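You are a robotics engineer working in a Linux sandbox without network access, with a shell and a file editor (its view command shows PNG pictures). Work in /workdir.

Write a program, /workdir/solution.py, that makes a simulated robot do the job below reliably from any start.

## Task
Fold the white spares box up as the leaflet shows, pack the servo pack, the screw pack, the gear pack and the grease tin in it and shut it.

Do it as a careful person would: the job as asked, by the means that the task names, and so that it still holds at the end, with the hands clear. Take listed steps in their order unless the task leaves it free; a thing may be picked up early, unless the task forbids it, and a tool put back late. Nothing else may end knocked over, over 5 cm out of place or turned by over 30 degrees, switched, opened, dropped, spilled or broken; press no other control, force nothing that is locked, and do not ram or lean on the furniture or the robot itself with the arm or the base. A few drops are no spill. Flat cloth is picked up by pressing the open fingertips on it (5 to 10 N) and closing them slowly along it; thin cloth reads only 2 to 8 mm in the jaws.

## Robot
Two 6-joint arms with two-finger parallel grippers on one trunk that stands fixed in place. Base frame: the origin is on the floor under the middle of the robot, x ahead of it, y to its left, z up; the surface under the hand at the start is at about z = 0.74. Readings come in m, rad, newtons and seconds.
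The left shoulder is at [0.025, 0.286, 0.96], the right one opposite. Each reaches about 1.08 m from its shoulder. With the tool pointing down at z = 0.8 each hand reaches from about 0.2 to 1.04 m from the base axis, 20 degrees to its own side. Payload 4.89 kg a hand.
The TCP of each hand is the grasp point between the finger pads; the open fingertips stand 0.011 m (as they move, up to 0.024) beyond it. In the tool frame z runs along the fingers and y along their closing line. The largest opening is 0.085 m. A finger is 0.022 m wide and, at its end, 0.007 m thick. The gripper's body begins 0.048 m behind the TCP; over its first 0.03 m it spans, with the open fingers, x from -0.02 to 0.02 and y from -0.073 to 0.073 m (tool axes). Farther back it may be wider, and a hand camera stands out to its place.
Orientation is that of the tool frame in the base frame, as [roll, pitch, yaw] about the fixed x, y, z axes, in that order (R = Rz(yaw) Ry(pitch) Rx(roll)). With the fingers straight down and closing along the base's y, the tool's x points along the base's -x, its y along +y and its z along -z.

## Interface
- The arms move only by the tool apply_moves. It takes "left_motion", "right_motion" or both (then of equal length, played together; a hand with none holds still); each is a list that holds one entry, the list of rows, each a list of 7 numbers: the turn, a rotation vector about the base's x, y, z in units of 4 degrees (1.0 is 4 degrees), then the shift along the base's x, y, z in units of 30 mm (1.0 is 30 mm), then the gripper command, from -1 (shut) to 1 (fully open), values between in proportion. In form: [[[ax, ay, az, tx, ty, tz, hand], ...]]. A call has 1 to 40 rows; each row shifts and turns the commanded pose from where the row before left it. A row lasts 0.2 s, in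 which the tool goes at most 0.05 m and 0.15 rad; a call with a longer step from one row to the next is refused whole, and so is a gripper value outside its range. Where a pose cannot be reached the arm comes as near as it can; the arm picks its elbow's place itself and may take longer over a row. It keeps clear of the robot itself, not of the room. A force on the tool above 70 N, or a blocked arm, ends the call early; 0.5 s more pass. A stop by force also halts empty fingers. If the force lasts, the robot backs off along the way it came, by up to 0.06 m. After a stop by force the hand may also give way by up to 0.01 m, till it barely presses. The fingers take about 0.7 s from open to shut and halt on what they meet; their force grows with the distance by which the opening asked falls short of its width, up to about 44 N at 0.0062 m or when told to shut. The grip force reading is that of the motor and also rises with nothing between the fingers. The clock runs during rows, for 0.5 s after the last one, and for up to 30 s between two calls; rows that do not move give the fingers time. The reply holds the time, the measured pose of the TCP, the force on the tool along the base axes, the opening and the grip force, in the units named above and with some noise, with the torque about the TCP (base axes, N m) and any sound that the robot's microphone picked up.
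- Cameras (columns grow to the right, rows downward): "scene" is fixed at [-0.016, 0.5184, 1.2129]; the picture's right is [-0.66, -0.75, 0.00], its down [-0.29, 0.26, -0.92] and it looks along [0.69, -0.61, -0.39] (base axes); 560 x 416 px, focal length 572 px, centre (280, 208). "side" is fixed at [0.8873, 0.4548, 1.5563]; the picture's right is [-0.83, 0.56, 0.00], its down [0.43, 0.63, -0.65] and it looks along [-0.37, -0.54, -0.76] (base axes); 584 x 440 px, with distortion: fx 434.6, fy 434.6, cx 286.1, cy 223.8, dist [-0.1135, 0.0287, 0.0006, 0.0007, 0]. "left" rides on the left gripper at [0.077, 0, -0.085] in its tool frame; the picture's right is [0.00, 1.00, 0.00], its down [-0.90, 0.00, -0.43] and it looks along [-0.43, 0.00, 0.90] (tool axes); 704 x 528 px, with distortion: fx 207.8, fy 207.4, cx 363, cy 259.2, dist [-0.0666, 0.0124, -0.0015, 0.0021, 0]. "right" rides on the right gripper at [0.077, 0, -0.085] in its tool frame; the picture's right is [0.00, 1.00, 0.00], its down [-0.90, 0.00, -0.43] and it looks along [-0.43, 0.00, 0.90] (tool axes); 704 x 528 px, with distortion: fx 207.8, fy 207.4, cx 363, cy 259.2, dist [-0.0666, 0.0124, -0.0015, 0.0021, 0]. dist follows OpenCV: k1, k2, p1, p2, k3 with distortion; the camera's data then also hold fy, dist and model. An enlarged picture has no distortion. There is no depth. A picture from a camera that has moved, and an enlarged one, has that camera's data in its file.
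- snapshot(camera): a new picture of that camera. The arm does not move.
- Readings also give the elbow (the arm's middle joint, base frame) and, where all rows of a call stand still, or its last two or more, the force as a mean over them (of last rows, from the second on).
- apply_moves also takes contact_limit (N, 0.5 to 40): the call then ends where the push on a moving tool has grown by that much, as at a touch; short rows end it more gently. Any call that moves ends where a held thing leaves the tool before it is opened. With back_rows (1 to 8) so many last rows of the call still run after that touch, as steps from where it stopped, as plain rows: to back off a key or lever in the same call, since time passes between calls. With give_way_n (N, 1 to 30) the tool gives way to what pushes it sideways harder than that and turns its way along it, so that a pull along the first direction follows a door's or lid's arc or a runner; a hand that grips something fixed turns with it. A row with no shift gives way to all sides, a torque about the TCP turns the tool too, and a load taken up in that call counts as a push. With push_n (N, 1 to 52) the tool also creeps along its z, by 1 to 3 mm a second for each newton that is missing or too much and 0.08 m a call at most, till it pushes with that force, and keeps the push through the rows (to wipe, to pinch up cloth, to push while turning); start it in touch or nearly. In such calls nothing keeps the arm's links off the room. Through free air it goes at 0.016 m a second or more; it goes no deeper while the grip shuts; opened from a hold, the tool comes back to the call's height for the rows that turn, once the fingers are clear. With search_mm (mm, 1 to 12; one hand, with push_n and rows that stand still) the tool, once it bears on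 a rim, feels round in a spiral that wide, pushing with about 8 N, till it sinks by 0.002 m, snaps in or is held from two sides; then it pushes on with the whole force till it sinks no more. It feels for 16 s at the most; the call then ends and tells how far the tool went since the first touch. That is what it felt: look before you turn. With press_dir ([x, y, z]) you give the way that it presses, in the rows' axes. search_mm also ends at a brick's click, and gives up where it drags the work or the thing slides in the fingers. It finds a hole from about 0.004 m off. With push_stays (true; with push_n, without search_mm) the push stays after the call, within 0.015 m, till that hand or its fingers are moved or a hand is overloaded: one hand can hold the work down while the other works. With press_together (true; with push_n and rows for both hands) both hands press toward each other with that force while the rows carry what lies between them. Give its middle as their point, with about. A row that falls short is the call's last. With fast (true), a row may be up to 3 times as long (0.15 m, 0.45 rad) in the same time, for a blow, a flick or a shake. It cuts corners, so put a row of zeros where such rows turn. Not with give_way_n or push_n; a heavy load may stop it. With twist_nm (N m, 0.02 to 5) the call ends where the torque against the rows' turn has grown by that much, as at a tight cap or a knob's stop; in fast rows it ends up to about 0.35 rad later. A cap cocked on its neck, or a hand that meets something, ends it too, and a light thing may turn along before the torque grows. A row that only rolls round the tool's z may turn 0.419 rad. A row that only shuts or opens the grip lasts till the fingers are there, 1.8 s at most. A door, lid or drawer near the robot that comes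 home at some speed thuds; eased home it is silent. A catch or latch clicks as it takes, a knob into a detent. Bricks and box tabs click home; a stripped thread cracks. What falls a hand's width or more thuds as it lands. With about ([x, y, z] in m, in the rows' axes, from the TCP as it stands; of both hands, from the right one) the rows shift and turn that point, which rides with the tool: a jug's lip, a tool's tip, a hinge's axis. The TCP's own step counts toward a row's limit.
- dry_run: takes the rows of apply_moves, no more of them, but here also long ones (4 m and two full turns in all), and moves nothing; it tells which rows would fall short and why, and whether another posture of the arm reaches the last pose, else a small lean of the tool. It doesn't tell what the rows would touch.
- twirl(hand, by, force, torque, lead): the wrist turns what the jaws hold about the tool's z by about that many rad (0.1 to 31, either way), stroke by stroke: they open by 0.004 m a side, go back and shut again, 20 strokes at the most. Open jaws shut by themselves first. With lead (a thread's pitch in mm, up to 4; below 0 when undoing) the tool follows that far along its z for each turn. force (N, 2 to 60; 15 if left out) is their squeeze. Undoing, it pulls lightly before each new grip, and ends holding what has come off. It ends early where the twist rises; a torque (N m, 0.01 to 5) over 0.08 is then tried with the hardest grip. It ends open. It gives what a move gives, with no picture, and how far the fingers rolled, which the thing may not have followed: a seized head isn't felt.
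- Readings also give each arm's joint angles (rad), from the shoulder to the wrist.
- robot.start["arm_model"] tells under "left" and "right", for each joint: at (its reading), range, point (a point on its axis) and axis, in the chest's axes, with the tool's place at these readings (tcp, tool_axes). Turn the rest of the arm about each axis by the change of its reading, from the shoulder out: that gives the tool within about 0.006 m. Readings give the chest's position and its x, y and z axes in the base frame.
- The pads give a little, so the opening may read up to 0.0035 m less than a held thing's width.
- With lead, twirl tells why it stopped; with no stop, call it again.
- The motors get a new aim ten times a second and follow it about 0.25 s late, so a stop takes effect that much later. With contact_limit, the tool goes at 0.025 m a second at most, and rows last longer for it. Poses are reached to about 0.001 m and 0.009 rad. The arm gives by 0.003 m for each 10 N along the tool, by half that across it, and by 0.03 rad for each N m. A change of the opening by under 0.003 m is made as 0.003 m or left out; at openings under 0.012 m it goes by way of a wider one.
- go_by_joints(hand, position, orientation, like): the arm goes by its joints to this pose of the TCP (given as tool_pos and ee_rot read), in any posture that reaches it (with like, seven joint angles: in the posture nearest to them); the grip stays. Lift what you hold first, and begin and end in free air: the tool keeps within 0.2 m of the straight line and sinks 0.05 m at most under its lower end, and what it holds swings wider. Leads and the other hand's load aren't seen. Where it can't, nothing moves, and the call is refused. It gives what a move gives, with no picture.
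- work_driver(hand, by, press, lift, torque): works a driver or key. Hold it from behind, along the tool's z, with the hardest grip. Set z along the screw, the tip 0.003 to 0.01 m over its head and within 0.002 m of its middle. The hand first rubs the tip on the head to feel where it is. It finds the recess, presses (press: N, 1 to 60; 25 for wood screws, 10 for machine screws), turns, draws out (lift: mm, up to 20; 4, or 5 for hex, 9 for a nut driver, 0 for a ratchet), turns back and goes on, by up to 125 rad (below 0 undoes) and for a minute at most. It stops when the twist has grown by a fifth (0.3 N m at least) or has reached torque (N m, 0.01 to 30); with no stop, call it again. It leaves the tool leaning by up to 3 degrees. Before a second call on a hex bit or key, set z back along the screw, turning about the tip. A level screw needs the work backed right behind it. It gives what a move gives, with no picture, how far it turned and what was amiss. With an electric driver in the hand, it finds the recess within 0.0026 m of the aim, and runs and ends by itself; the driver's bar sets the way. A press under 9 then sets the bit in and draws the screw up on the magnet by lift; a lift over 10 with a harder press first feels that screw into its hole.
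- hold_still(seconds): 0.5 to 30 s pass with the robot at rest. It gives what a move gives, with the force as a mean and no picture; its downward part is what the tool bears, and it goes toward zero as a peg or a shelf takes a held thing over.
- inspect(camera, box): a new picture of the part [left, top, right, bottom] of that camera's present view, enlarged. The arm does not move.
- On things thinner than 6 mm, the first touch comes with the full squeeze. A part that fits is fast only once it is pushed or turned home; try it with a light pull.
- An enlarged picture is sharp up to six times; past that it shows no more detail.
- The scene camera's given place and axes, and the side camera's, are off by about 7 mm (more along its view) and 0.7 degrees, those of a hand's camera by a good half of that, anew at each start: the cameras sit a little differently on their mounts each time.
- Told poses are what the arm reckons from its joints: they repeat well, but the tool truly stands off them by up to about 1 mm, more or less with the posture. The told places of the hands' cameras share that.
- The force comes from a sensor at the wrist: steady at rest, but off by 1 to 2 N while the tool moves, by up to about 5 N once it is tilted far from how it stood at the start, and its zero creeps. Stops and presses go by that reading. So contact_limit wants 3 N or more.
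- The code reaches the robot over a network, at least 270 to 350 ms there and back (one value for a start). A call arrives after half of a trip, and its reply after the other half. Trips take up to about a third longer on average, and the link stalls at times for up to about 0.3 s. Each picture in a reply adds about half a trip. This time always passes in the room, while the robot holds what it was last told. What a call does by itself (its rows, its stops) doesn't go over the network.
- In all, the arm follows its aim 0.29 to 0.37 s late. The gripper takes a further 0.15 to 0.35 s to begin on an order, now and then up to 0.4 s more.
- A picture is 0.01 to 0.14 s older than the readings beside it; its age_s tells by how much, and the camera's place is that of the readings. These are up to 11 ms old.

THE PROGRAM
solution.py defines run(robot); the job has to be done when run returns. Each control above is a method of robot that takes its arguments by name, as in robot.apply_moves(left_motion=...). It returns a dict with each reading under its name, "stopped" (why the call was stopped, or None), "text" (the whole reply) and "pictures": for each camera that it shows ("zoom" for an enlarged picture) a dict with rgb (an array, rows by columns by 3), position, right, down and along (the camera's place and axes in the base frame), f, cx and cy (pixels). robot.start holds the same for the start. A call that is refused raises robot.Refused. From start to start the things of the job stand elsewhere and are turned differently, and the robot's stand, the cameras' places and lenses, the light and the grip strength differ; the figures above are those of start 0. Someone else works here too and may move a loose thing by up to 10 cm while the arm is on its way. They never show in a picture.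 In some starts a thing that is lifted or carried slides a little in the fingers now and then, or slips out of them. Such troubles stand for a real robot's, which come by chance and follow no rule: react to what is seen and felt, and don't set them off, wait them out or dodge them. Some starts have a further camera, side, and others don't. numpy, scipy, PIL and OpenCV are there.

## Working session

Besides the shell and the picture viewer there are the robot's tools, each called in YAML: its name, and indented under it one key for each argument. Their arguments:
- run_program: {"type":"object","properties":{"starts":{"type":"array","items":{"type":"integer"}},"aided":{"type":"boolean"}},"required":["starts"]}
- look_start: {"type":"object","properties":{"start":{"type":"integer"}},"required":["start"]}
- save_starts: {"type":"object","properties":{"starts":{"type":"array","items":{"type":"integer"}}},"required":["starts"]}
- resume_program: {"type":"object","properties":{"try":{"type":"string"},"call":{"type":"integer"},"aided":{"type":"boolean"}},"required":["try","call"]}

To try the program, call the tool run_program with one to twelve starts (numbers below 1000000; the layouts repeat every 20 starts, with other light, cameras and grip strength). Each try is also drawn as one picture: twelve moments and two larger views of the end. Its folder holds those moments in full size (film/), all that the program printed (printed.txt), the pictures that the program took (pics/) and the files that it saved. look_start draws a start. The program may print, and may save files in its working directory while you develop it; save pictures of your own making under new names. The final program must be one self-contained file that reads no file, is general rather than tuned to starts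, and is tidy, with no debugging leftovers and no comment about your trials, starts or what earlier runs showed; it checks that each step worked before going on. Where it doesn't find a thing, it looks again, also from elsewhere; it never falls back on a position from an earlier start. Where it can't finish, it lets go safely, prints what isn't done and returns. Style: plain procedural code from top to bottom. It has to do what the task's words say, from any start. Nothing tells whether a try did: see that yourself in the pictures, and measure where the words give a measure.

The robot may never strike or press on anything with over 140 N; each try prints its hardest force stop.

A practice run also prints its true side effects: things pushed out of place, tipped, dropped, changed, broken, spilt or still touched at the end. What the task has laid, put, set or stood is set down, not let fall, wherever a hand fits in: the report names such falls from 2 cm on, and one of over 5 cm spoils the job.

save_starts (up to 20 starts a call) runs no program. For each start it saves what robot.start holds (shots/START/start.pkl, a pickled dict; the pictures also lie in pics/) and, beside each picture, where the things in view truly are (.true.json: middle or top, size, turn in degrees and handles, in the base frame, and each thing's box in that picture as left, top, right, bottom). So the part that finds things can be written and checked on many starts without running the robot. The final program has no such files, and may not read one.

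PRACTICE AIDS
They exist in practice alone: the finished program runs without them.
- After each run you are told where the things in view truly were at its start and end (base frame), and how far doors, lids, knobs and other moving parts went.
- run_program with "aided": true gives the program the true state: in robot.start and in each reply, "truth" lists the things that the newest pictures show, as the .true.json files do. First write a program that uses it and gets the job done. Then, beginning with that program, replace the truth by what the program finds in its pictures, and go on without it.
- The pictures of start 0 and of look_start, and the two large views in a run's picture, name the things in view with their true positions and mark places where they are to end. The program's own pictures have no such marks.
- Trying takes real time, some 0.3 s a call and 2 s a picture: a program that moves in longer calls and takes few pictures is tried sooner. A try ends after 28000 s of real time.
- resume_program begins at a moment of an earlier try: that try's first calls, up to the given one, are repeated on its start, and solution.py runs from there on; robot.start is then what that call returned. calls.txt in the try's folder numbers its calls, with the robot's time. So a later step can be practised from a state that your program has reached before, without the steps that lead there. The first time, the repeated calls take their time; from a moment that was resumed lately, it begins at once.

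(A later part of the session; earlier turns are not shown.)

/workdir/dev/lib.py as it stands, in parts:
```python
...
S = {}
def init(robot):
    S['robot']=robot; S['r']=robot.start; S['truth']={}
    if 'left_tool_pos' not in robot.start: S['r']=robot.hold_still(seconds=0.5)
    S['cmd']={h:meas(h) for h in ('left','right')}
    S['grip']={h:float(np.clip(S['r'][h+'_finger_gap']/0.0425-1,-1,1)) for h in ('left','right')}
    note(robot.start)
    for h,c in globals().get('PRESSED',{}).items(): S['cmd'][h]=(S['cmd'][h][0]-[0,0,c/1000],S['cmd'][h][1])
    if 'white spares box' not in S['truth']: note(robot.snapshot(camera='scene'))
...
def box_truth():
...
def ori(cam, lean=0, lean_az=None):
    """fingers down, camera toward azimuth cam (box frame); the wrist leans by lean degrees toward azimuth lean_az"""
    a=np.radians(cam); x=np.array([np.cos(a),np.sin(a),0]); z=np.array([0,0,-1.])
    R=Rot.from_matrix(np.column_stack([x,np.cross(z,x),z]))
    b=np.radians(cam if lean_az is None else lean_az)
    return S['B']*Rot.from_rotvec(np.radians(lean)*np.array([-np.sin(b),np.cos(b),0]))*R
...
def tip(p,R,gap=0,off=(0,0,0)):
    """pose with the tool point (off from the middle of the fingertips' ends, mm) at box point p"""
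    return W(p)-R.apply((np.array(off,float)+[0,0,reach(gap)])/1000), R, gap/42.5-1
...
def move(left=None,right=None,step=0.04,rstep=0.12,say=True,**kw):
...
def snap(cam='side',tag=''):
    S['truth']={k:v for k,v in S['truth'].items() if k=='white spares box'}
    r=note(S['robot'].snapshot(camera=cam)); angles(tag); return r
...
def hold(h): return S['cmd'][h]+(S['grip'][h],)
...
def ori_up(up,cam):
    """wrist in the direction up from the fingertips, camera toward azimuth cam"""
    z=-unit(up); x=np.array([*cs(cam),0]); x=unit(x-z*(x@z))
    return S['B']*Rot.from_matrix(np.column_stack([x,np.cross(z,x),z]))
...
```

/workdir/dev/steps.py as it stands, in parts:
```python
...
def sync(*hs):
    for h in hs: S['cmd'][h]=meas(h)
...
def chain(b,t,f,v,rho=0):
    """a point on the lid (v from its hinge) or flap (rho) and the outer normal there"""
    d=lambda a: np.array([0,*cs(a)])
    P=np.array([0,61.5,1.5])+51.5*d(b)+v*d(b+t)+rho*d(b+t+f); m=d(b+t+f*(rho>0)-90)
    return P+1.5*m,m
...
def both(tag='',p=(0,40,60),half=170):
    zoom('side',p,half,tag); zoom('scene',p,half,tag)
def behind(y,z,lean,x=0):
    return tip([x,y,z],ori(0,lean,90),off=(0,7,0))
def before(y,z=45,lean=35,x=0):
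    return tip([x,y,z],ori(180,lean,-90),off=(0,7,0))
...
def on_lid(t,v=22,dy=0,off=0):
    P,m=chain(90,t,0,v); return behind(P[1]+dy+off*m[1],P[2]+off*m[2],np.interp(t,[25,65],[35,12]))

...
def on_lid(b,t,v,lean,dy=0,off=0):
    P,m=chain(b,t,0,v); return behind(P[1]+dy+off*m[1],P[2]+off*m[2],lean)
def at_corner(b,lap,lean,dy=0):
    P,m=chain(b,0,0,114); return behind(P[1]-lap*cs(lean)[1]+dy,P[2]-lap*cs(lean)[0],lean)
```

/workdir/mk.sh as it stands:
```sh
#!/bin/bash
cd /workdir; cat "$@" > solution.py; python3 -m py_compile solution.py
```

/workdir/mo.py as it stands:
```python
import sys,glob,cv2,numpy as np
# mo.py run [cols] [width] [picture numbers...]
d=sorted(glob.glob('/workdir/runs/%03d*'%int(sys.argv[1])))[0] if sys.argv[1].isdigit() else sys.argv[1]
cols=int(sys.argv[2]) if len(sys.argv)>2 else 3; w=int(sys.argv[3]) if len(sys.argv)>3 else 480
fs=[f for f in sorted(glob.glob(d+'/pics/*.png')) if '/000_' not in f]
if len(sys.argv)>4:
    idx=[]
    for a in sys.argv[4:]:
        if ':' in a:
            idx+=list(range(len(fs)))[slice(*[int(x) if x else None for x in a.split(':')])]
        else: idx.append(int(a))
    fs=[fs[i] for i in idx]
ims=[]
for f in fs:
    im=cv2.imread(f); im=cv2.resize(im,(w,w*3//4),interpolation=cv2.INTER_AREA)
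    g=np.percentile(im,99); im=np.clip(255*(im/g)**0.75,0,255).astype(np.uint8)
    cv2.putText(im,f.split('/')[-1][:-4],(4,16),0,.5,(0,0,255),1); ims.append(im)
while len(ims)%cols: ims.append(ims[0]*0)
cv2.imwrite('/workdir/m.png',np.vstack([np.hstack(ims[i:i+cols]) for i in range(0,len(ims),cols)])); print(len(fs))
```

resume_program:
  try: "runs/029_start4"
  call: 231
  aided: true

```text
start 4: the program ran to its end; ended at 576 s after 22 calls; force stops 0; side effects: wb box front is still touched; wb box lid is still touched; picture: runs/031_start4/film.png
truly, at the start (base frame, m): white spares box middle [0.596, 0.05, 0.741], turned -87.0 degrees; servo pack middle [0.601, 0.328, 0.75], turned -13.0 degrees; white spares box inside top [0.598, 0.05, 0.743], turned -87.0 degrees; screw pack middle [0.611, -0.168, 0.748], turned -135.0 degrees; gear pack middle [0.594, 0.233, 0.748], turned -25.0 degrees; grease tin middle [0.792, -0.189, 0.748], turned -159.0 degrees; white spares box left front ear middle [0.504, 0.153, 0.741], turned to -0.0 degrees (shut 90.0, open 0.0); white spares box right front ear middle [0.514, -0.06, 0.741], turned to -0.0 degrees (shut 90.0, open 0.0); white spares box left side middle [0.592, 0.157, 0.741], turned to -0.0 degrees (shut 90.0, open 0.0); white spares box right side middle [0.601, -0.057, 0.741], turned to -0.0 degrees (shut 90.0, open 0.0); white spares box left back ear middle [0.678, 0.161, 0.741], turned to 0.0 degrees (shut 90.0, open 0.0); white spares box right back ear middle [0.688, -0.053, 0.741], turned to 0.0 degrees (shut 90.0, open 0.0); white spares box front wall middle [0.509, 0.046, 0.741], turned to -0.0 degrees (shut 90.0, open 0.0); white spares box wall top middle [0.48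, 0.045, 0.741], turned to -0.0 degrees (shut 90.0, open 0.0); white spares box inner wall middle [0.452, 0.044, 0.741], turned to -0.0 degrees (shut 90.0, open 0.0); white spares box back wall middle [0.684, 0.054, 0.741], turned to -0.0 degrees (shut 90.0, open 0.0)
truly, at the end (base frame, m): white spares box middle [0.54, 0.05, 0.741], turned -90.0 degrees; servo pack middle [0.515, 0.081, 0.753], turned -89.0 degrees; white spares box inside top [0.542, 0.05, 0.743], turned -90.0 degrees; screw pack middle [0.564, 0.078, 0.751], turned -90.0 degrees; gear pack middle [0.516, 0.017, 0.751], turned -91.0 degrees; grease tin middle [0.565, 0.016, 0.751], turned -160.0 degrees; white spares box wall top middle [0.482, 0.05, 0.793], turned to 81.0 degrees (shut 90.0, open 0.0); white spares box lid middle [0.567, 0.05, 0.838], turned to 35.9 degrees (shut 90.0, open 0.0); white spares box front wall middle [0.478, 0.05, 0.767], turned to 90.5 degrees (shut 90.0, open 0.0); white spares box inner wall middle [0.486, 0.05, 0.768], turned to 98.1 degrees (shut 90.0, open 0.0); white spares box back wall middle [0.601, 0.05, 0.767], turned to 90.5 degrees (shut 90.0, open 0.0); white spares box right front ear middle [0.482, -0.003, 0.768], turned to 90.1 degrees (shut 90.0, open 0.0); white spares box left front ear middle [0.482, 0.103, 0.768], turned to 90.0 degrees (shut 90.0, open 0.0); white spares box left back ear middle [0.598, 0.103, 0.767], turned to 90.1 degrees (shut 90.0, open 0.0); white spares box right back ear middle [0.598, -0.003, 0.767], turned to 90.1 degrees (shut 90.0, open 0.0); white spares box left lid wing middle [0.551, 0.126, 0.829], turned to 94.7 degrees (shut 90.0, open 0.0)
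truly, parts that move: white spares box left front ear turns from 90 (shut) to 0 (open) degrees: -0 at the start, -0 to 90 on the way, 90 at the end; white spares box right front ear turns from 90 (shut) to 0 (open) degrees: -0 at the start, -0 to 90.1 on the way, 90.1 at the end; white spares box left side turns from 90 (shut) to 0 (open) degrees: -0 at the start, -0 to 88.9 on the way, 88.9 at the end; white spares box right side turns from 90 (shut) to 0 (open) degrees: -0 at the start, -0 to 88.9 on the way, 88.9 at the end; white spares box left back ear turns from 90 (shut) to 0 (open) degrees: 0 at the start, 0 to 90.1 on the way, 90.1 at the end; white spares box right back ear turns from 90 (shut) to 0 (open) degrees: 0 at the start, 0 to 90.1 on the way, 90.1 at the end; white spares box front wall turns from 90 (shut) to 0 (open) degrees: -0 at the start, -0 to 90.5 on the way, 90.5 at the end; white spares box wall top turns from 90 (shut) to 0 (open) degrees: -0 at the start, -0 to 81 on the way, 81 at the end
#1  box [0.544, 0.05] -90.0 0 fw=90 iw=98 lbe=85 lfe=90 llw=95 ls=89 rbe=85 rlw=95 rs=89 wt=81
  t=555.0 l tip [ -0.  -69.1  45. ] err [ 0.  0. -0.] rot 0.4 F [ 1.6 -0.   1.5] gap 0.0 
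#4 start box [0.544, 0.05] -90.0 0 fw=90 iw=98 lfe=90 llw=95 lid=0 flap=53 rfe=90 rlw=95 rs=89 wt=81
#5 start box [0.544, 0.05] -90.0 0 fw=90 iw=98 lfe=90 llw=95 lid=0 flap=53 rfe=90 rlw=95 rs=89 wt=81
  t=560.2 r tip [ -0.5 103.9 147.6] err [-0.5  0.6 -0.2] rot 0.2 F [0.3 1.2 0.2] gap 0.0 
#7 76 box [0.542, 0.05] -90.0 0 fw=90 iw=98 lfe=90 llw=95 lid=5 flap=48 rfe=90 rlw=95 rs=89 wt=81
#8 76 box [0.542, 0.05] -90.0 0 fw=90 iw=98 lfe=90 llw=95 lid=5 flap=48 rfe=90 rlw=95 rs=89 wt=81
  t=563.5 r tip [ 0.1 87.  70.5] err [ 0.1  0.1 -0.3] rot 0.3 F [-0.1  1.6  1.5] gap 0.0 
#10 slid box [0.542, 0.05] -90.0 0 bw=74 fw=90 iw=98 lfe=90 llw=95 lid=6 flap=48 rfe=90 rlw=95 wt=81
#11 slid box [0.542, 0.05] -90.0 0 bw=74 fw=90 iw=98 lfe=90 llw=95 lid=6 flap=48 rfe=90 rlw=95 wt=81
  t=567.1 r tip [-0. 69. 73.] err [-0.   0.6 -0.5] rot 0.4 F [0.3 1.6 0.3] gap 0.0 
#13 90 box [0.542, 0.05] -90.0 0 bw=85 fw=90 iw=98 lbe=89 lfe=90 llw=95 lid=6 rfe=90 rlw=95 wt=81
#14 90 box [0.542, 0.05] -90.0 0 bw=85 fw=90 iw=98 lbe=89 lfe=90 llw=95 lid=6 rbe=89 rlw=95 wt=81
  t=571.4 r tip [-0.2 54.1 71.8] err [-0.2  1.   1.5] rot 0.3 F [-1.1  4.7  3.2] gap 0.0 
#16 40 box [0.54, 0.05] -90.0 0 bw=90 fw=90 iw=98 lbe=90 lfe=90 llw=95 lid=21 rbe=90 rlw=95 wt=81
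#17 40 box [0.54, 0.05] -90.0 0 bw=90 fw=90 iw=98 lbe=90 lfe=90 llw=95 lid=21 rbe=90 rlw=95 wt=81
  t=575.0 r tip [-0.7 49.3 68.4] err [-0.7  1.4  2.8] rot 0.3 F [-0.1  4.3  6.2] gap 0.0 
#19 58 box [0.54, 0.05] -90.0 0 bw=90 fw=90 iw=98 lbe=90 lfe=90 llw=95 lid=35 rbe=90 rlw=95 wt=81
#20 58 box [0.54, 0.05] -90.0 0 bw=90 fw=90 iw=98 lbe=90 lfe=90 llw=95 lid=36 rbe=90 rlw=95 wt=81
```

```bash
cd /workdir && python3 mo.py 31 4 420 -12:
```

```text
12
```

View /workdir/m.png

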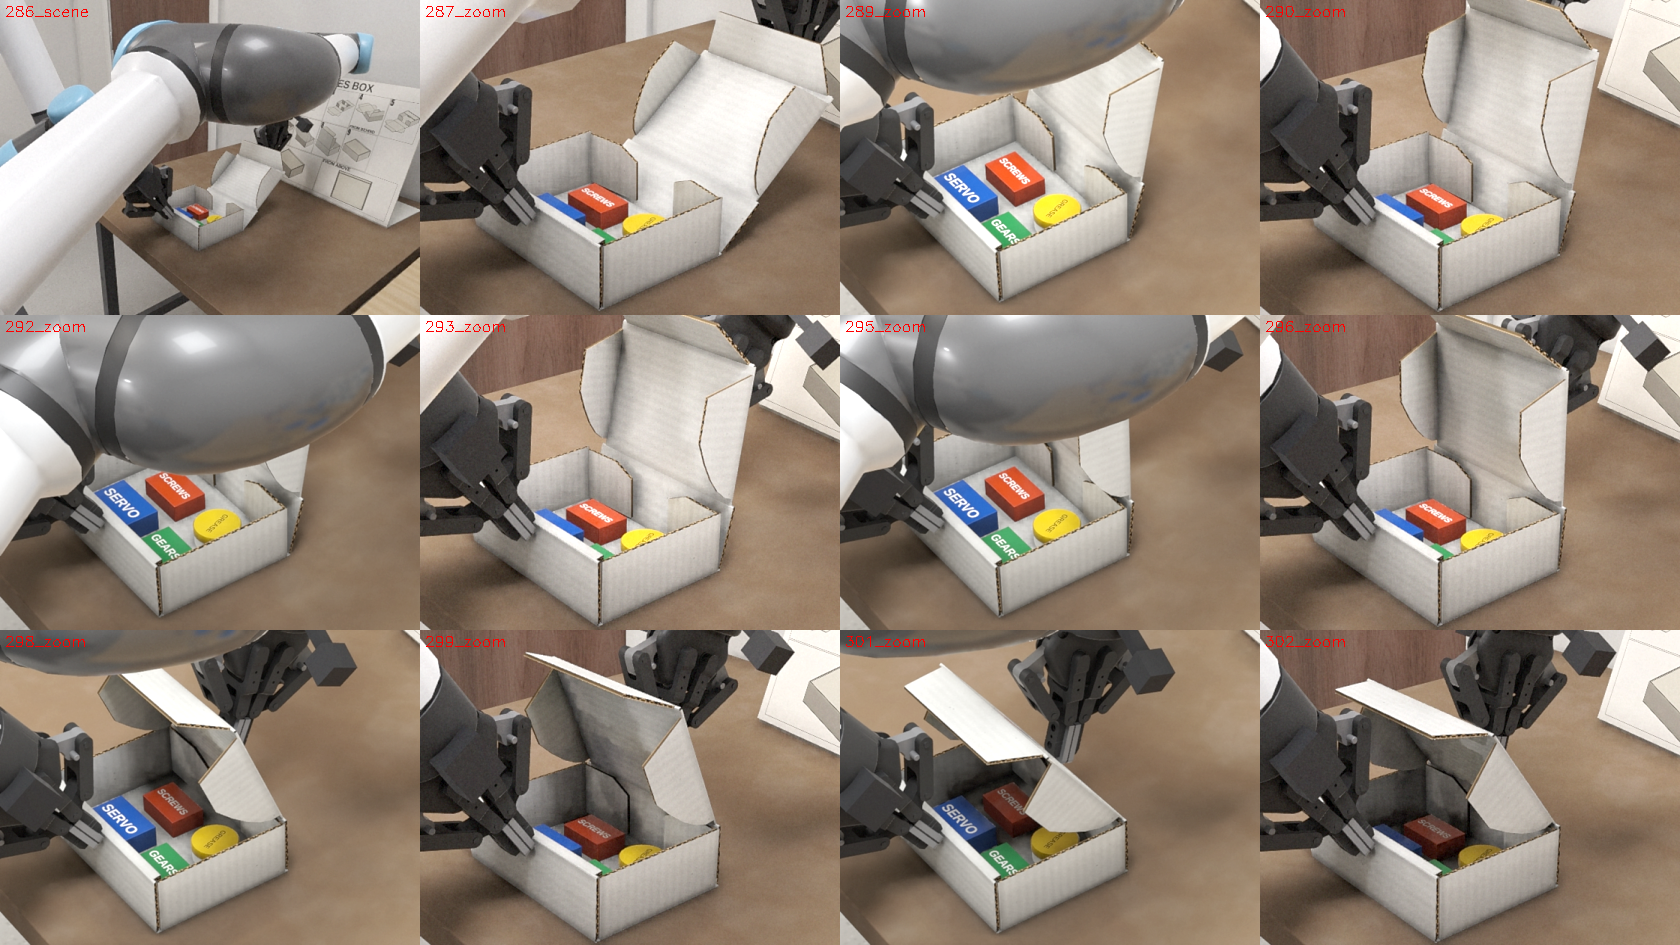

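```bash
cd /workdir && cat >> dev/steps.py <<'EOF'
def on_flap(t,f,dy=0,rho=26,off=0,b=90):
    P,m=chain(b,t,f,113,rho); lean=np.interp(b+t+f,[170,265],[-15,12])
    return tip(P+(off-1)*m+[0,dy,0],ori(180,lean,-90),off=(0,7,0))
EOF
cat > dev/e1.py <<'EOF'
def run(robot):
    init(robot); snap('scene'); box_truth()
    move(left=[before(-80,110),before(-75,49)],right=[tip([170,-30,200],ori(0)),tip([150,215,200],ori(0)),behind(215,185,10),at_corner(38,22,15,dy=22)],say=False); sync('left','right')
    move(left=before(-61.5,48))
    move(right=[at_corner(b,np.interp(b,[38,76],[22,12]),np.interp(b,[38,76],[15,29])) for b in range(36,77,4)]+[on_lid(76,0,v,np.interp(v,[45,100],[38,31]),off=-1) for v in range(100,44,-11)]+[on_lid(b,0,45,38,off=-2) for b in range(76,91,2)])
    A=lambda t,off=-3: on_lid(90,t,45,np.interp(t,[0,60],[38,22]),off=off)
    move(right=[A(t) for t in range(0,59,3)]); both('57')
    move(left=[before(-75),before(-130,60,30),before(-130,150,10),on_flap(55,48,off=30)]); both('over')
    move(left=[on_flap(55,48,off=10),on_flap(56,50),on_flap(58,56),on_flap(60,62)],step=0.005); both('on flap')
    move(right=[A(57,12),behind(75,75,30),behind(72,46,30),behind(61.5,46,30)],step=0.01); both('behind')
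    move(left=[on_flap(60+(f-62)/12,f) for f in range(62,111,4)]); both('flap')
    move(left=[on_flap(t,110-(t-64)/2) for t in range(64,77,1)]); both('in')
EOF
./mk.sh dev/lib.py dev/steps.py dev/e1.py
```

```text
(no output)
```

resume_program:
  try: "runs/029_start4"
  call: 231
  aided: true

```text
start 4: the program crashed; ended at 574 s after 13 calls; force stops 0; side effects: wb box lid is still touched; picture: runs/032_start4/film.png
truly, at the start (base frame, m): white spares box middle [0.596, 0.05, 0.741], turned -87.0 degrees; servo pack middle [0.601, 0.328, 0.75], turned -13.0 degrees; white spares box inside top [0.598, 0.05, 0.743], turned -87.0 degrees; screw pack middle [0.611, -0.168, 0.748], turned -135.0 degrees; gear pack middle [0.594, 0.233, 0.748], turned -25.0 degrees; grease tin middle [0.792, -0.189, 0.748], turned -159.0 degrees; white spares box left front ear middle [0.504, 0.153, 0.741], turned to -0.0 degrees (shut 90.0, open 0.0); white spares box right front ear middle [0.514, -0.06, 0.741], turned to -0.0 degrees (shut 90.0, open 0.0); white spares box left side middle [0.592, 0.157, 0.741], turned to -0.0 degrees (shut 90.0, open 0.0); white spares box right side middle [0.601, -0.057, 0.741], turned to -0.0 degrees (shut 90.0, open 0.0); white spares box left back ear middle [0.678, 0.161, 0.741], turned to 0.0 degrees (shut 90.0, open 0.0); white spares box right back ear middle [0.688, -0.053, 0.741], turned to 0.0 degrees (shut 90.0, open 0.0); white spares box front wall middle [0.509, 0.046, 0.741], turned to -0.0 degrees (shut 90.0, open 0.0); white spares box wall top middle [0.48, 0.045, 0.741], turned to -0.0 degrees (shut 90.0, open 0.0); white spares box inner wall middle [0.452, 0.044, 0.741], turned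 to -0.0 degrees (shut 90.0, open 0.0); white spares box back wall middle [0.684, 0.054, 0.741], turned to -0.0 degrees (shut 90.0, open 0.0)
truly, at the end (base frame, m): white spares box middle [0.542, 0.05, 0.741], turned -90.0 degrees; servo pack middle [0.518, 0.081, 0.753], turned -89.0 degrees; white spares box inside top [0.544, 0.05, 0.743], turned -90.0 degrees; screw pack middle [0.566, 0.078, 0.751], turned -90.0 degrees; gear pack middle [0.518, 0.017, 0.751], turned -90.0 degrees; grease tin middle [0.567, 0.017, 0.751], turned -160.0 degrees; white spares box lid middle [0.556, 0.05, 0.824], turned to 55.9 degrees (shut 90.0, open 0.0); white spares box lid flap middle [0.488, 0.05, 0.852], turned to 40.8 degrees (shut 90.0, open 0.0); white spares box back wall middle [0.604, 0.051, 0.767], turned to 90.5 degrees (shut 90.0, open 0.0); white spares box left back ear middle [0.6, 0.104, 0.768], turned to 90.0 degrees (shut 90.0, open 0.0); white spares box right back ear middle [0.601, -0.003, 0.768], turned to 90.0 degrees (shut 90.0, open 0.0); white spares box left lid wing middle [0.543, 0.126, 0.81], turned to 94.7 degrees (shut 90.0, open 0.0); white spares box right lid wing middle [0.544, -0.025, 0.81], turned to 95.2 degrees (shut 90.0, open 0.0); white spares box wall top middle [0.484, 0.05, 0.793], turned to 81.0 degrees (shut 90.0, open 0.0); white spares box left side middle [0.542, 0.132, 0.767], turned to 88.9 degrees (shut 90.0, open 0.0); white spares box right side middle [0.543, -0.032, 0.767], turned to 88.9 degrees (shut 90.0, open 0.0)
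truly, parts that move: white spares box left front ear turns from 90 (shut) to 0 (open) degrees: -0 at the start, -0 to 89.6 on the way, 89.6 at the end; white spares box right front ear turns from 90 (shut) to 0 (open) degrees: -0 at the start, -0 to 89.6 on the way, 89.6 at the end; white spares box left side turns from 90 (shut) to 0 (open) degrees: -0 at the start, -0 to 88.9 on the way, 88.9 at the end; white spares box right side turns from 90 (shut) to 0 (open) degrees: -0 at the start, -0 to 88.9 on the way, 88.9 at the end; white spares box left back ear turns from 90 (shut) to 0 (open) degrees: 0 at the start, 0 to 90.1 on the way, 90 at the end; white spares box right back ear turns from 90 (shut) to 0 (open) degrees: 0 at the start, 0 to 90 on the way, 90 at the end; white spares box front wall turns from 90 (shut) to 0 (open) degrees: -0 at the start, -0 to 89.8 on the way, 89.7 at the end; white spares box wall top turns from 90 (shut) to 0 (open) degrees: -0 at the start, -0 to 81 on the way, 81 at the end
#1  box [0.544, 0.05] -90.0 0 fw=90 iw=98 lbe=85 lfe=90 llw=95 ls=89 rbe=85 rlw=95 rs=89 wt=81
  t=555.0 l tip [ -0.2 -67.4  43.9] err [-0.2 -0.3 -0.1] rot 0.4 F [ 1.5 -1.   2.2] gap 0.0 
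  t=561.0 r tip [-0.5 67.5 92.9] err [-0.5  0.9 -0.7] rot 0.4 F [0.2 2.7 1.5] gap 0.0 
  t=566.0 r tip [-0.8 32.  77.3] err [-0.9  2.4  3.8] rot 0.5 F [0.5 7.2 9.4] gap 0.0 
#6 57 box [0.543, 0.05] -90.0 0 bw=90 fw=90 iw=98 lfe=90 llw=95 lid=50 flap=45 rfe=90 rlw=95 wt=81
#7 57 box [0.542, 0.05] -90.0 0 bw=90 fw=90 iw=98 lbe=90 lfe=90 llw=95 lid=50 flap=45 rlw=95 wt=81
  t=571.0 l tip [ -0.2 -71.  142.4] err [-0.2 -0.8 -0.4] rot 0.3 F [-0.7  0.  -0.1] gap 0.0 
#9 over box [0.542, 0.05] -90.0 0 bw=90 lbe=90 llw=95 ls=89 lid=56 flap=41 rbe=90 rlw=95 rs=89 wt=81
#10 over box [0.542, 0.05] -90.0 0 bw=90 lbe=90 llw=95 ls=89 lid=56 flap=41 rbe=90 rlw=95 rs=89 wt=81
  >> left hand out of reach, approached as far as the arm can: row 3 (row 3: the arm would meet the other arm; short by 0.005 m and 0.0 rad)
Traceback (most recent call last):
  File "solution.py", line 393, in run
    move(left=[on_flap(55,48,off=10),on_flap(56,50),on_flap(58,56),on_flap(60,62)],step=0.005); both('on flap')
    ~~~~^^^^^^^^^^^^^^^^^^^^^^^^^^^^^^^^^^^^^^^^^^^^^^^^^^^^^^^^^^^^^^^^^^^^^^^^^^^^^^^^^^^^^^
  File "solution.py", line 77, in move
    if 'out of reach' in r['text']: raise RuntimeError('out of reach')
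                                    ^^^^^^^^^^^^^^^^^^^^^^^^^^^^^^^^^^
RuntimeError: out of reach
```

```bash
cd /workdir && python3 mo.py 32 4 420 -12:
```

```text
7
```

View /workdir/m.png

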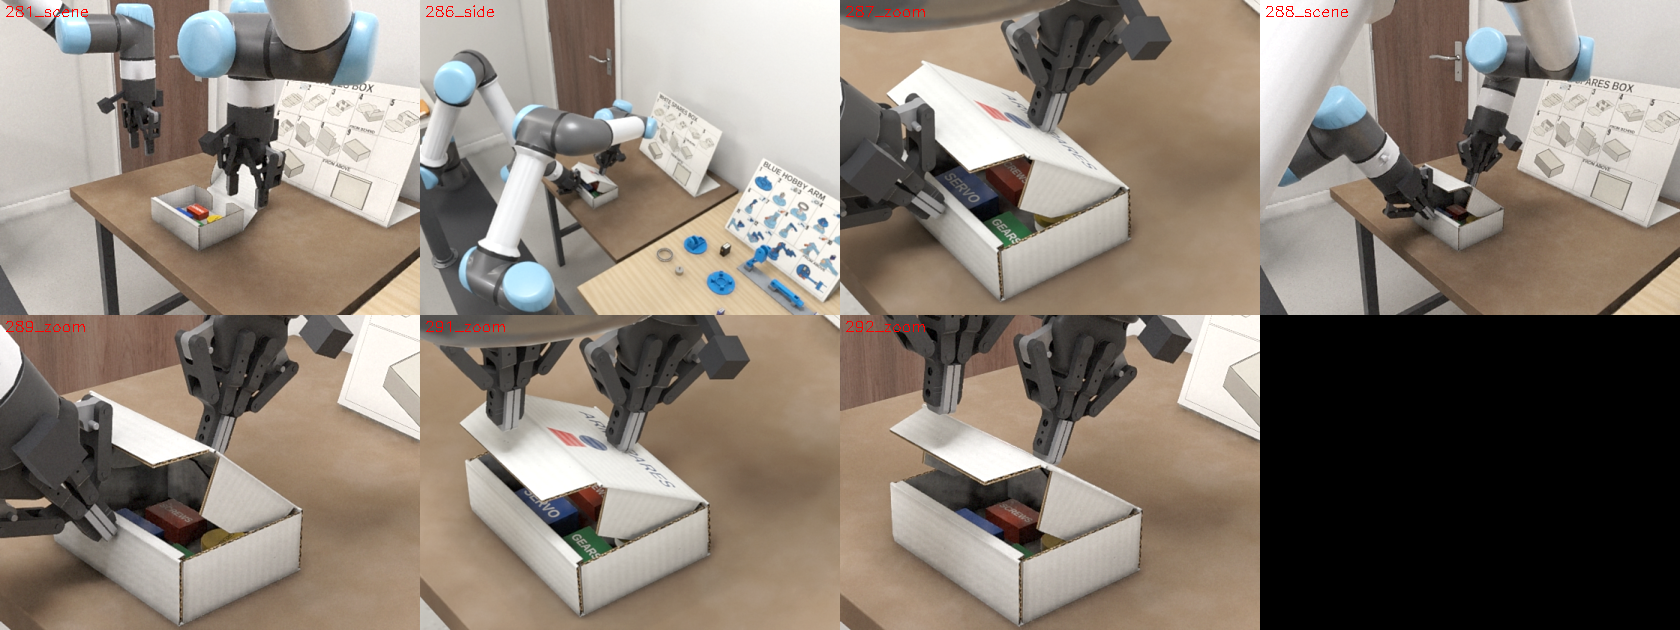

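```bash
cd /workdir && cat >> dev/steps.py <<'EOF'
def on_flap(t,f,dy=0,rho=26,off=0,b=90):
    P,m=chain(b,t,f,113,rho); lean=np.interp(b+t+f,[190,265],[2,12])
    return tip(P+(off-1)*m+[0,dy,0],ori_up([-0.15,-np.tan(np.radians(lean)),1],180),off=(0,7,0))
EOF
cat > dev/e1.py <<'EOF'
def run(robot):
    init(robot); snap('scene'); box_truth()
    move(left=[before(-80,110),before(-75,49)],right=[tip([170,-30,200],ori(0)),tip([150,215,200],ori(0)),behind(215,185,10),at_corner(38,22,15,dy=22)],say=False); sync('left','right')
    move(left=before(-61.5,46,40))
    move(right=[at_corner(b,np.interp(b,[38,76],[22,12]),np.interp(b,[38,76],[15,29])) for b in range(36,77,4)]+[on_lid(76,0,v,np.interp(v,[45,100],[38,31]),off=-1) for v in range(100,44,-11)]+[on_lid(b,0,45,38,off=-2) for b in range(76,91,2)])
    A=lambda t,off=-3: on_lid(90,t,45,np.interp(t,[0,60],[38,25]),off=off)
    move(right=[A(t) for t in range(0,46,3)]); both('45')
    move(left=[before(-75,46,40),before(-130,60,30),before(-130,150,10),on_flap(55,48,off=40)],say=False)
    move(right=[A(t) for t in range(45,58,3)]); both('57')
    move(left=[on_flap(55,48,off=10),on_flap(56,50),on_flap(58,56),on_flap(60,62),on_flap(62,72)],step=0.005); both('on flap')
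    move(right=[A(57,12),behind(75,75,30),behind(72,46,30),behind(60.5,46,30)],step=0.01); both('behind')
    move(left=[on_flap(62+(f-72)/19,f) for f in range(72,111,4)]); both('flap')
    move(left=[on_flap(t,110-(t-64)/2) for t in range(64,77,1)]); both('in')
EOF
./mk.sh dev/lib.py dev/steps.py dev/e1.py
```

```text
(no output)
```

resume_program:
  try: "runs/029_start4"
  call: 231
  aided: true

```text
start 4: the program ran to its end; ended at 591 s after 25 calls; force stops 0; side effects: wb box roll is still touched; wb box lid is still touched; wb box flap is still touched; picture: runs/033_start4/film.png
truly, at the start (base frame, m): white spares box middle [0.596, 0.05, 0.741], turned -87.0 degrees; servo pack middle [0.601, 0.328, 0.75], turned -13.0 degrees; white spares box inside top [0.598, 0.05, 0.743], turned -87.0 degrees; screw pack middle [0.611, -0.168, 0.748], turned -135.0 degrees; gear pack middle [0.594, 0.233, 0.748], turned -25.0 degrees; grease tin middle [0.792, -0.189, 0.748], turned -159.0 degrees; white spares box left front ear middle [0.504, 0.153, 0.741], turned to -0.0 degrees (shut 90.0, open 0.0); white spares box right front ear middle [0.514, -0.06, 0.741], turned to -0.0 degrees (shut 90.0, open 0.0); white spares box left side middle [0.592, 0.157, 0.741], turned to -0.0 degrees (shut 90.0, open 0.0); white spares box right side middle [0.601, -0.057, 0.741], turned to -0.0 degrees (shut 90.0, open 0.0); white spares box left back ear middle [0.678, 0.161, 0.741], turned to 0.0 degrees (shut 90.0, open 0.0); white spares box right back ear middle [0.688, -0.053, 0.741], turned to 0.0 degrees (shut 90.0, open 0.0); white spares box front wall middle [0.509, 0.046, 0.741], turned to -0.0 degrees (shut 90.0, open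 0.0); white spares box wall top middle [0.48, 0.045, 0.741], turned to -0.0 degrees (shut 90.0, open 0.0); white spares box inner wall middle [0.452, 0.044, 0.741], turned to -0.0 degrees (shut 90.0, open 0.0); white spares box back wall middle [0.684, 0.054, 0.741], turned to -0.0 degrees (shut 90.0, open 0.0)
truly, at the end (base frame, m): white spares box middle [0.54, 0.051, 0.741], turned -90.0 degrees; servo pack middle [0.515, 0.082, 0.753], turned -90.0 degrees; white spares box inside top [0.542, 0.051, 0.743], turned -90.0 degrees; screw pack middle [0.564, 0.078, 0.751], turned -91.0 degrees; gear pack middle [0.515, 0.017, 0.751], turned -91.0 degrees; grease tin middle [0.565, 0.017, 0.751], turned -160.0 degrees; white spares box lid flap middle [0.501, 0.051, 0.809], turned to 114.9 degrees (shut 90.0, open 0.0); white spares box wall top middle [0.482, 0.051, 0.793], turned to 80.8 degrees (shut 90.0, open 0.0); white spares box back wall middle [0.604, 0.05, 0.767], turned to 85.6 degrees (shut 90.0, open 0.0); white spares box inner wall middle [0.485, 0.051, 0.768], turned to 98.3 degrees (shut 90.0, open 0.0); white spares box front wall middle [0.478, 0.051, 0.767], turned to 89.4 degrees (shut 90.0, open 0.0); white spares box lid middle [0.552, 0.051, 0.811], turned to 75.0 degrees (shut 90.0, open 0.0); white spares box left back ear middle [0.599, 0.104, 0.768], turned to 89.3 degrees (shut 90.0, open 0.0); white spares box right back ear middle [0.598, -0.003, 0.768], turned to 89.3 degrees (shut 90.0, open 0.0); white spares box left front ear middle [0.482, 0.104, 0.768], turned to 89.6 degrees (shut 90.0, open 0.0); white spares box right front ear middle [0.481, -0.002, 0.768], turned to 89.6 degrees (shut 90.0, open 0.0)
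truly, parts that move: white spares box left front ear turns from 90 (shut) to 0 (open) degrees: -0 at the start, -0 to 90 on the way, 89.6 at the end; white spares box right front ear turns from 90 (shut) to 0 (open) degrees: -0 at the start, -0 to 89.6 on the way, 89.6 at the end; white spares box left side turns from 90 (shut) to 0 (open) degrees: -0 at the start, -0 to 88.9 on the way, 88.9 at the end; white spares box right side turns from 90 (shut) to 0 (open) degrees: -0 at the start, -0 to 88.9 on the way, 88.9 at the end; white spares box left back ear turns from 90 (shut) to 0 (open) degrees: 0 at the start, 0 to 90.1 on the way, 89.3 at the end; white spares box right back ear turns from 90 (shut) to 0 (open) degrees: 0 at the start, 0 to 90 on the way, 89.3 at the end; white spares box front wall turns from 90 (shut) to 0 (open) degrees: -0 at the start, -0 to 90.5 on the way, 89.4 at the end; white spares box wall top turns from 90 (shut) to 0 (open) degrees: -0 at the start, -0 to 81 on the way, 80.8 at the end
#1  box [0.544, 0.05] -90.0 0 fw=90 iw=98 lbe=85 lfe=90 llw=95 ls=89 rbe=85 rlw=95 rs=89 wt=81
  t=555.0 l tip [ -0.3 -67.3  41.5] err [-0.3 -0.4  0. ] rot 0.2 F [ 1.6 -0.3  1.8] gap 0.0 
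  t=561.0 r tip [-0.3 66.8 93.6] err [-0.3  0.3 -0.1] rot 0.1 F [0.4 2.7 1.9] gap 0.0 
  t=565.2 r tip [-0.7 34.7 81.4] err [-0.7 -0.   0.9] rot 0.1 F [-1.4  2.   4.1] gap 0.0 
#6 45 box [0.542, 0.05] -90.0 0 bw=90 fw=90 iw=98 lbe=90 lfe=90 llw=95 lid=42 flap=48 rlw=95 wt=81
#7 45 box [0.542, 0.05] -90.0 0 bw=90 fw=90 iw=98 lbe=90 lfe=90 llw=95 lid=43 flap=48 rlw=95 wt=81
  t=571.9 r tip [-0.8 29.2 74.8] err [-0.8 -0.   1.5] rot 0.4 F [-0.7  2.   3.5] gap 0.0 
#10 57 box [0.529, 0.051] -90.0 0 bw=90 lbe=90 llw=95 ls=89 lid=42 flap=48 rbe=90 rlw=95 rs=89 wt=81
#11 57 box [0.529, 0.051] -90.0 0 bw=90 lbe=90 llw=95 ls=89 lid=42 flap=48 rbe=90 rlw=95 rs=89 wt=81
  t=577.1 l tip [ -0.  -64.3  88.4] err [0.1 0.  0.9] rot 0.5 F [ 0.3 -1.1  1.2] gap 0.0 
#13 on flap box [0.537, 0.051] -90.0 0 bw=84 fw=90 iw=98 lbe=89 llw=95 lid=64 flap=79 rbe=89 rlw=95 wt=81
#14 on flap box [0.537, 0.051] -90.0 0 bw=84 fw=90 iw=98 lbe=89 llw=95 lid=64 flap=79 rbe=89 rlw=95 wt=81
  t=581.5 r tip [-0.6 66.5 43. ] err [-0.5 -0.1  0.4] rot 0.3 F [-0.1  1.4  0.6] gap 0.0 
#16 behind box [0.538, 0.051] -90.0 0 bw=84 fw=90 iw=98 lbe=89 lfe=90 lid=65 flap=78 rbe=89 rfe=90 wt=81
#17 behind box [0.538, 0.051] -90.0 0 bw=84 fw=90 iw=98 lbe=89 lfe=90 lid=65 flap=78 rbe=89 rfe=90 wt=81
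  t=585.5 l tip [ -0.2 -51.8  76.3] err [-0.2 -0.7  0.7] rot 0.2 F [ 0.6 -3.5  2.6] gap 0.0 
#19 flap box [0.539, 0.051] -91.0 0 bw=84 fw=90 iw=98 lbe=89 lfe=90 lid=66 flap=109 rbe=89 rfe=90 wt=81
#20 flap box [0.539, 0.051] -91.0 0 bw=84 fw=90 iw=98 lbe=89 lfe=90 lid=66 flap=109 rbe=89 rfe=90 wt=81
  t=590.2 l tip [ -0.3 -54.5  55.8] err [-0.1  0.9  2.9] rot 0.4 F [0.3 1.4 3.7] gap 0.0 
#22 in box [0.54, 0.051] -90.0 0 bw=86 fw=89 iw=98 lbe=89 lfe=90 lid=76 flap=116 rbe=89 rfe=90 wt=81
#23 in box [0.54, 0.051] -90.0 0 bw=86 fw=89 iw=98 lbe=89 lfe=90 lid=75 flap=115 rbe=89 rfe=90 wt=81
```

```bash
cd /workdir && python3 mo.py 33 4 420 -12:
```

```text
12
```

View /workdir/m.png

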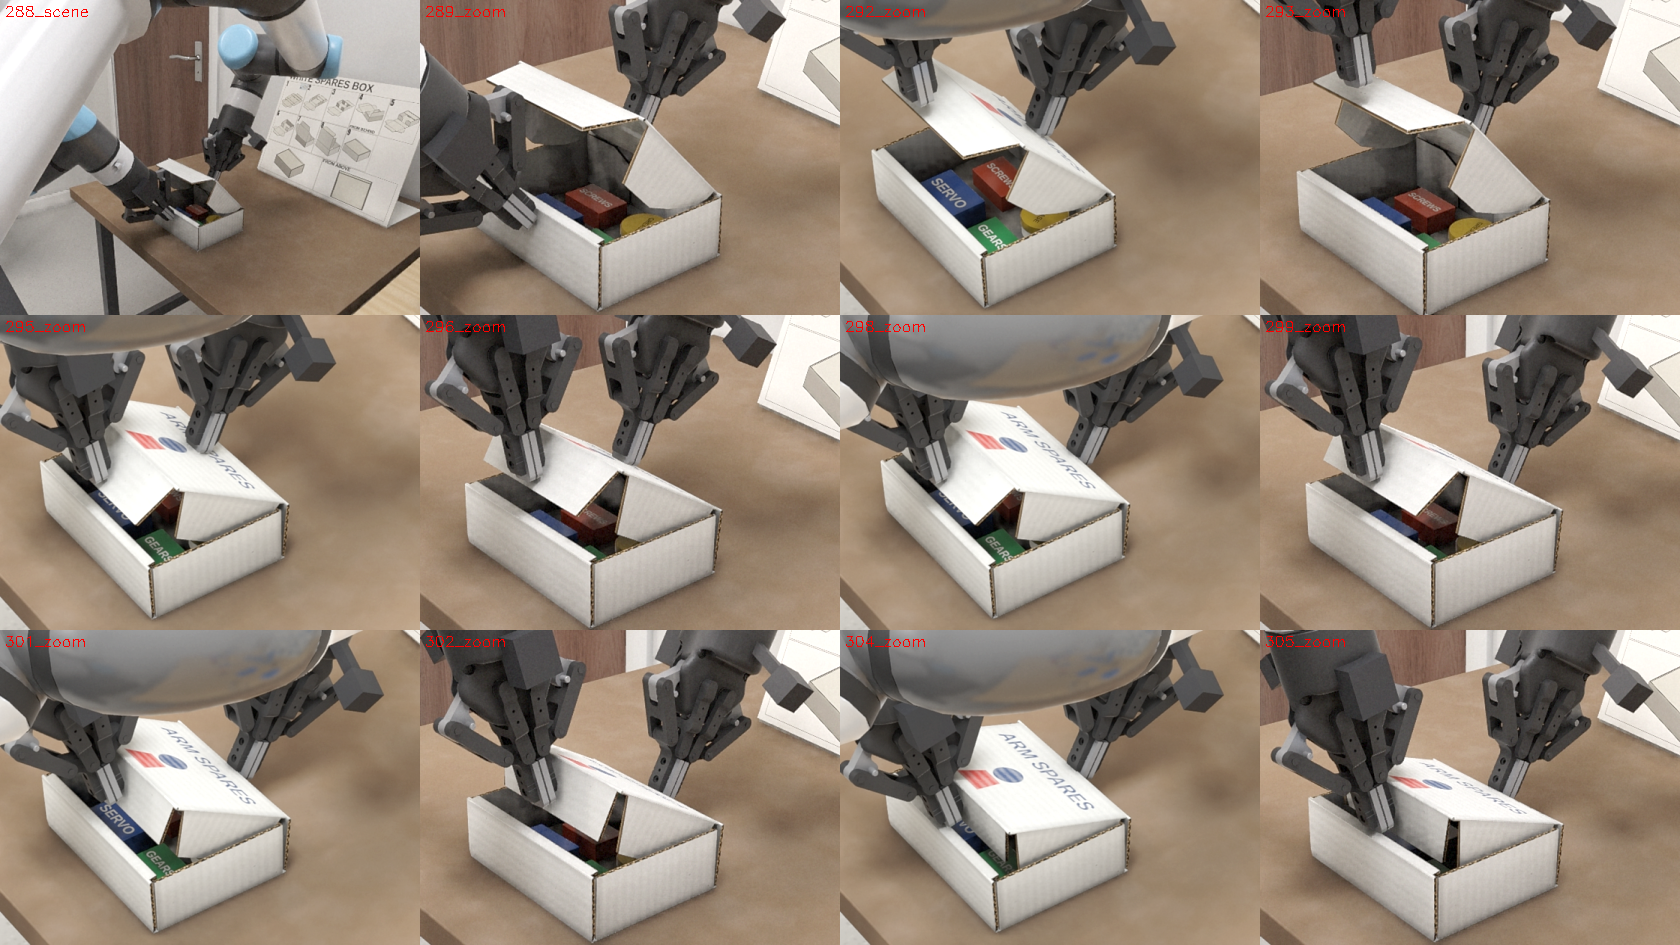

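```bash
cd /workdir && cat > dev/e1.py <<'EOF'
def run(robot):
    init(robot); snap('scene'); box_truth()
    p,R,g=hold('left'); d=lambda y,z: (p+S['B'].apply([0,y/1000,z/1000]),R,g)
    move(left=[d(-3,2),d(-15,3),d(-25,10)],step=0.004); both('let go')
    R=ori_up([-0.15,-0.1,1],180)
    move(left=[d(-25,60),tip([0,-35,110],R),tip([0,-35,85],R)],say=False)
    move(left=tip([0,-35,66],R),step=0.004); both('66')
    move(left=tip([0,-35,57],R),step=0.003); both('57')
    move(left=tip([0,-35,52],R),step=0.002); both('52')
    move(left=[tip([0,-35,60],R),tip([0,-35,130],R)],step=0.01); both('up')
    move(right=[behind(80,46,30),behind(100,130,30)],step=0.01); robot.hold_still(seconds=10); both('free')
EOF
./mk.sh dev/lib.py dev/steps.py dev/e1.py; tail -1 runs/033_start4/calls.txt
```

```text
256 591.0 s inspect
```

resume_program:
  try: "runs/033_start4"
  call: 256
  aided: true

```text
start 4: the program ran to its end; ended at 626 s after 23 calls; force stops 0; side effects: none; picture: runs/034_start4/film.png
truly, at the start (base frame, m): white spares box middle [0.596, 0.05, 0.741], turned -87.0 degrees; servo pack middle [0.601, 0.328, 0.75], turned -13.0 degrees; white spares box inside top [0.598, 0.05, 0.743], turned -87.0 degrees; screw pack middle [0.611, -0.168, 0.748], turned -135.0 degrees; gear pack middle [0.594, 0.233, 0.748], turned -25.0 degrees; grease tin middle [0.792, -0.189, 0.748], turned -159.0 degrees; white spares box left front ear middle [0.504, 0.153, 0.741], turned to -0.0 degrees (shut 90.0, open 0.0); white spares box right front ear middle [0.514, -0.06, 0.741], turned to -0.0 degrees (shut 90.0, open 0.0); white spares box left side middle [0.592, 0.157, 0.741], turned to -0.0 degrees (shut 90.0, open 0.0); white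 spares box right side middle [0.601, -0.057, 0.741], turned to -0.0 degrees (shut 90.0, open 0.0); white spares box left back ear middle [0.678, 0.161, 0.741], turned to 0.0 degrees (shut 90.0, open 0.0); white spares box right back ear middle [0.688, -0.053, 0.741], turned to 0.0 degrees (shut 90.0, open 0.0); white spares box front wall middle [0.509, 0.046, 0.741], turned to -0.0 degrees (shut 90.0, open 0.0); white spares box wall top middle [0.48, 0.045, 0.741], turned to -0.0 degrees (shut 90.0, open 0.0); white spares box inner wall middle [0.452, 0.044, 0.741], turned to -0.0 degrees (shut 90.0, open 0.0); white spares box back wall middle [0.684, 0.054, 0.741], turned to -0.0 degrees (shut 90.0, open 0.0)
truly, at the end (base frame, m): white spares box middle [0.514, 0.055, 0.741], turned -91.0 degrees; servo pack middle [0.49, 0.087, 0.753], turned -91.0 degrees; white spares box inside top [0.516, 0.055, 0.743], turned -91.0 degrees; screw pack middle [0.54, 0.082, 0.751], turned -92.0 degrees; gear pack middle [0.489, 0.022, 0.751], turned -92.0 degrees; grease tin middle [0.54, 0.021, 0.751], turned -161.0 degrees; white spares box lid middle [0.606, 0.053, 0.837], turned to 42.3 degrees (shut 90.0, open 0.0); white spares box lid flap middle [0.583, 0.054, 0.9], turned to 71.0 degrees (shut 90.0, open 0.0); white spares box wall top middle [0.456, 0.057, 0.793], turned to 80.8 degrees (shut 90.0, open 0.0); white spares box right lid wing middle [0.585, -0.022, 0.839], turned to 94.0 degrees (shut 90.0, open 0.0); white spares box left lid wing middle [0.589, 0.129, 0.839], turned to 93.5 degrees (shut 90.0, open 0.0); white spares box inner wall middle [0.46, 0.057, 0.768], turned to 98.3 degrees (shut 90.0, open 0.0); white spares box front wall middle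 [0.453, 0.057, 0.767], turned to 89.5 degrees (shut 90.0, open 0.0); white spares box right front ear middle [0.455, 0.004, 0.768], turned to 89.6 degrees (shut 90.0, open 0.0); white spares box back wall middle [0.592, 0.053, 0.761], turned to 50.5 degrees (shut 90.0, open 0.0); white spares box left front ear middle [0.457, 0.11, 0.768], turned to 89.6 degrees (shut 90.0, open 0.0)
truly, parts that move: white spares box left front ear turns from 90 (shut) to 0 (open) degrees: -0 at the start, -0 to 90 on the way, 89.6 at the end; white spares box right front ear turns from 90 (shut) to 0 (open) degrees: -0 at the start, -0 to 89.6 on the way, 89.6 at the end; white spares box left side turns from 90 (shut) to 0 (open) degrees: -0 at the start, -0 to 88.9 on the way, 88.9 at the end; white spares box right side turns from 90 (shut) to 0 (open) degrees: -0 at the start, -0 to 88.9 on the way, 88.9 at the end; white spares box left back ear turns from 90 (shut) to 0 (open) degrees: 0 at the start, 0 to 90.1 on the way, 86.6 at the end; white spares box right back ear turns from 90 (shut) to 0 (open) degrees: 0 at the start, 0 to 90 on the way, 86.6 at the end; white spares box front wall turns from 90 (shut) to 0 (open) degrees: -0 at the start, -0 to 90.5 on the way, 89.5 at the end; white spares box wall top turns from 90 (shut) to 0 (open) degrees: -0 at the start, -0 to 81 on the way, 80.8 at the end
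#1  box [0.54, 0.051] -90.0 0 bw=86 fw=89 iw=98 lbe=89 lfe=90 lid=75 flap=115 rbe=89 rfe=90 wt=81
  t=594.5 l tip [  0.8 -76.8  62.5] err [ 0.1 -1.5 -3. ] rot 0.3 F [-0.   1.2 -0.1] gap 0.0 
#3 let go box [0.522, 0.054] -90.0 0 bw=65 fw=90 iw=98 lbe=88 lfe=90 lid=44 rbe=88 rfe=90 rlw=94 wt=81
#4 let go box [0.522, 0.054] -90.0 0 bw=65 fw=90 iw=98 lbe=88 lfe=90 lid=44 rbe=88 rfe=90 rlw=94 wt=81
  t=600.6 l tip [  0.4 -36.6  64.2] err [ 0.3 -1.6 -1.8] rot 0.5 F [ 0.  -1.   1.7] gap 0.0 
#7 66 box [0.521, 0.054] -90.0 0 bw=62 fw=90 iw=98 lbe=87 lfe=90 lid=50 flap=117 rbe=87 rfe=90 wt=81
#8 66 box [0.521, 0.054] -90.0 0 bw=62 fw=90 iw=98 lbe=87 lfe=90 lid=50 flap=117 rbe=87 rfe=90 wt=81
  t=603.4 l tip [  0.5 -37.   56.7] err [ 0.4 -2.3 -0.3] rot 0.7 F [-0.2 -2.9  4.9] gap 0.0 
#10 57 box [0.521, 0.054] -90.0 0 bw=60 fw=90 iw=98 lbe=87 lfe=90 lid=56 flap=121 rbe=87 rfe=90 wt=81
#11 57 box [0.521, 0.054] -90.0 0 bw=60 fw=90 iw=98 lbe=87 lfe=90 lid=56 flap=121 rbe=87 rfe=90 wt=81
  t=606.1 l tip [  0.3 -36.5  51. ] err [ 0.2 -1.8 -1. ] rot 0.7 F [-0.7 -2.7  5.1] gap 0.0 
#13 52 box [0.517, 0.055] -92.0 0 bw=52 fw=90 iw=98 lbe=86 lfe=90 lid=64 flap=120 rbe=86 rfe=90 wt=81
#14 52 box [0.517, 0.055] -92.0 0 bw=52 fw=90 iw=98 lbe=86 lfe=90 lid=64 flap=120 rbe=86 rfe=90 wt=81
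  t=609.7 l tip [  0.  -36.5 127.3] err [-0.1 -1.4 -2.7] rot 0.4 F [ 0.5  0.6 -0.7] gap 0.0 
#16 up box [0.514, 0.055] -91.0 0 bw=54 fw=90 iw=98 lbe=87 llw=94 lid=47 flap=71 rbe=87 rlw=94 wt=81
#17 up box [0.514, 0.055] -91.0 0 bw=54 fw=90 iw=98 lbe=87 llw=94 lid=47 flap=71 rbe=87 rlw=94 wt=81
  t=614.0 r tip [ -0.2 105.5 125.9] err [-0.1 -0.5 -0.7] rot 0.3 F [-0.2  0.6  0.2] gap 0.0 
#19 free box [0.514, 0.055] -91.0 0 bw=50 fw=90 iw=98 lfe=90 llw=94 lid=42 flap=71 rfe=90 rlw=94 wt=81
#20 free box [0.514, 0.055] -91.0 0 bw=50 fw=90 iw=98 lfe=90 llw=94 lid=42 flap=71 rfe=90 rlw=94 wt=81
```

```bash
cd /workdir && python3 mo.py 34 4 420 -12:
```

```text
12
```

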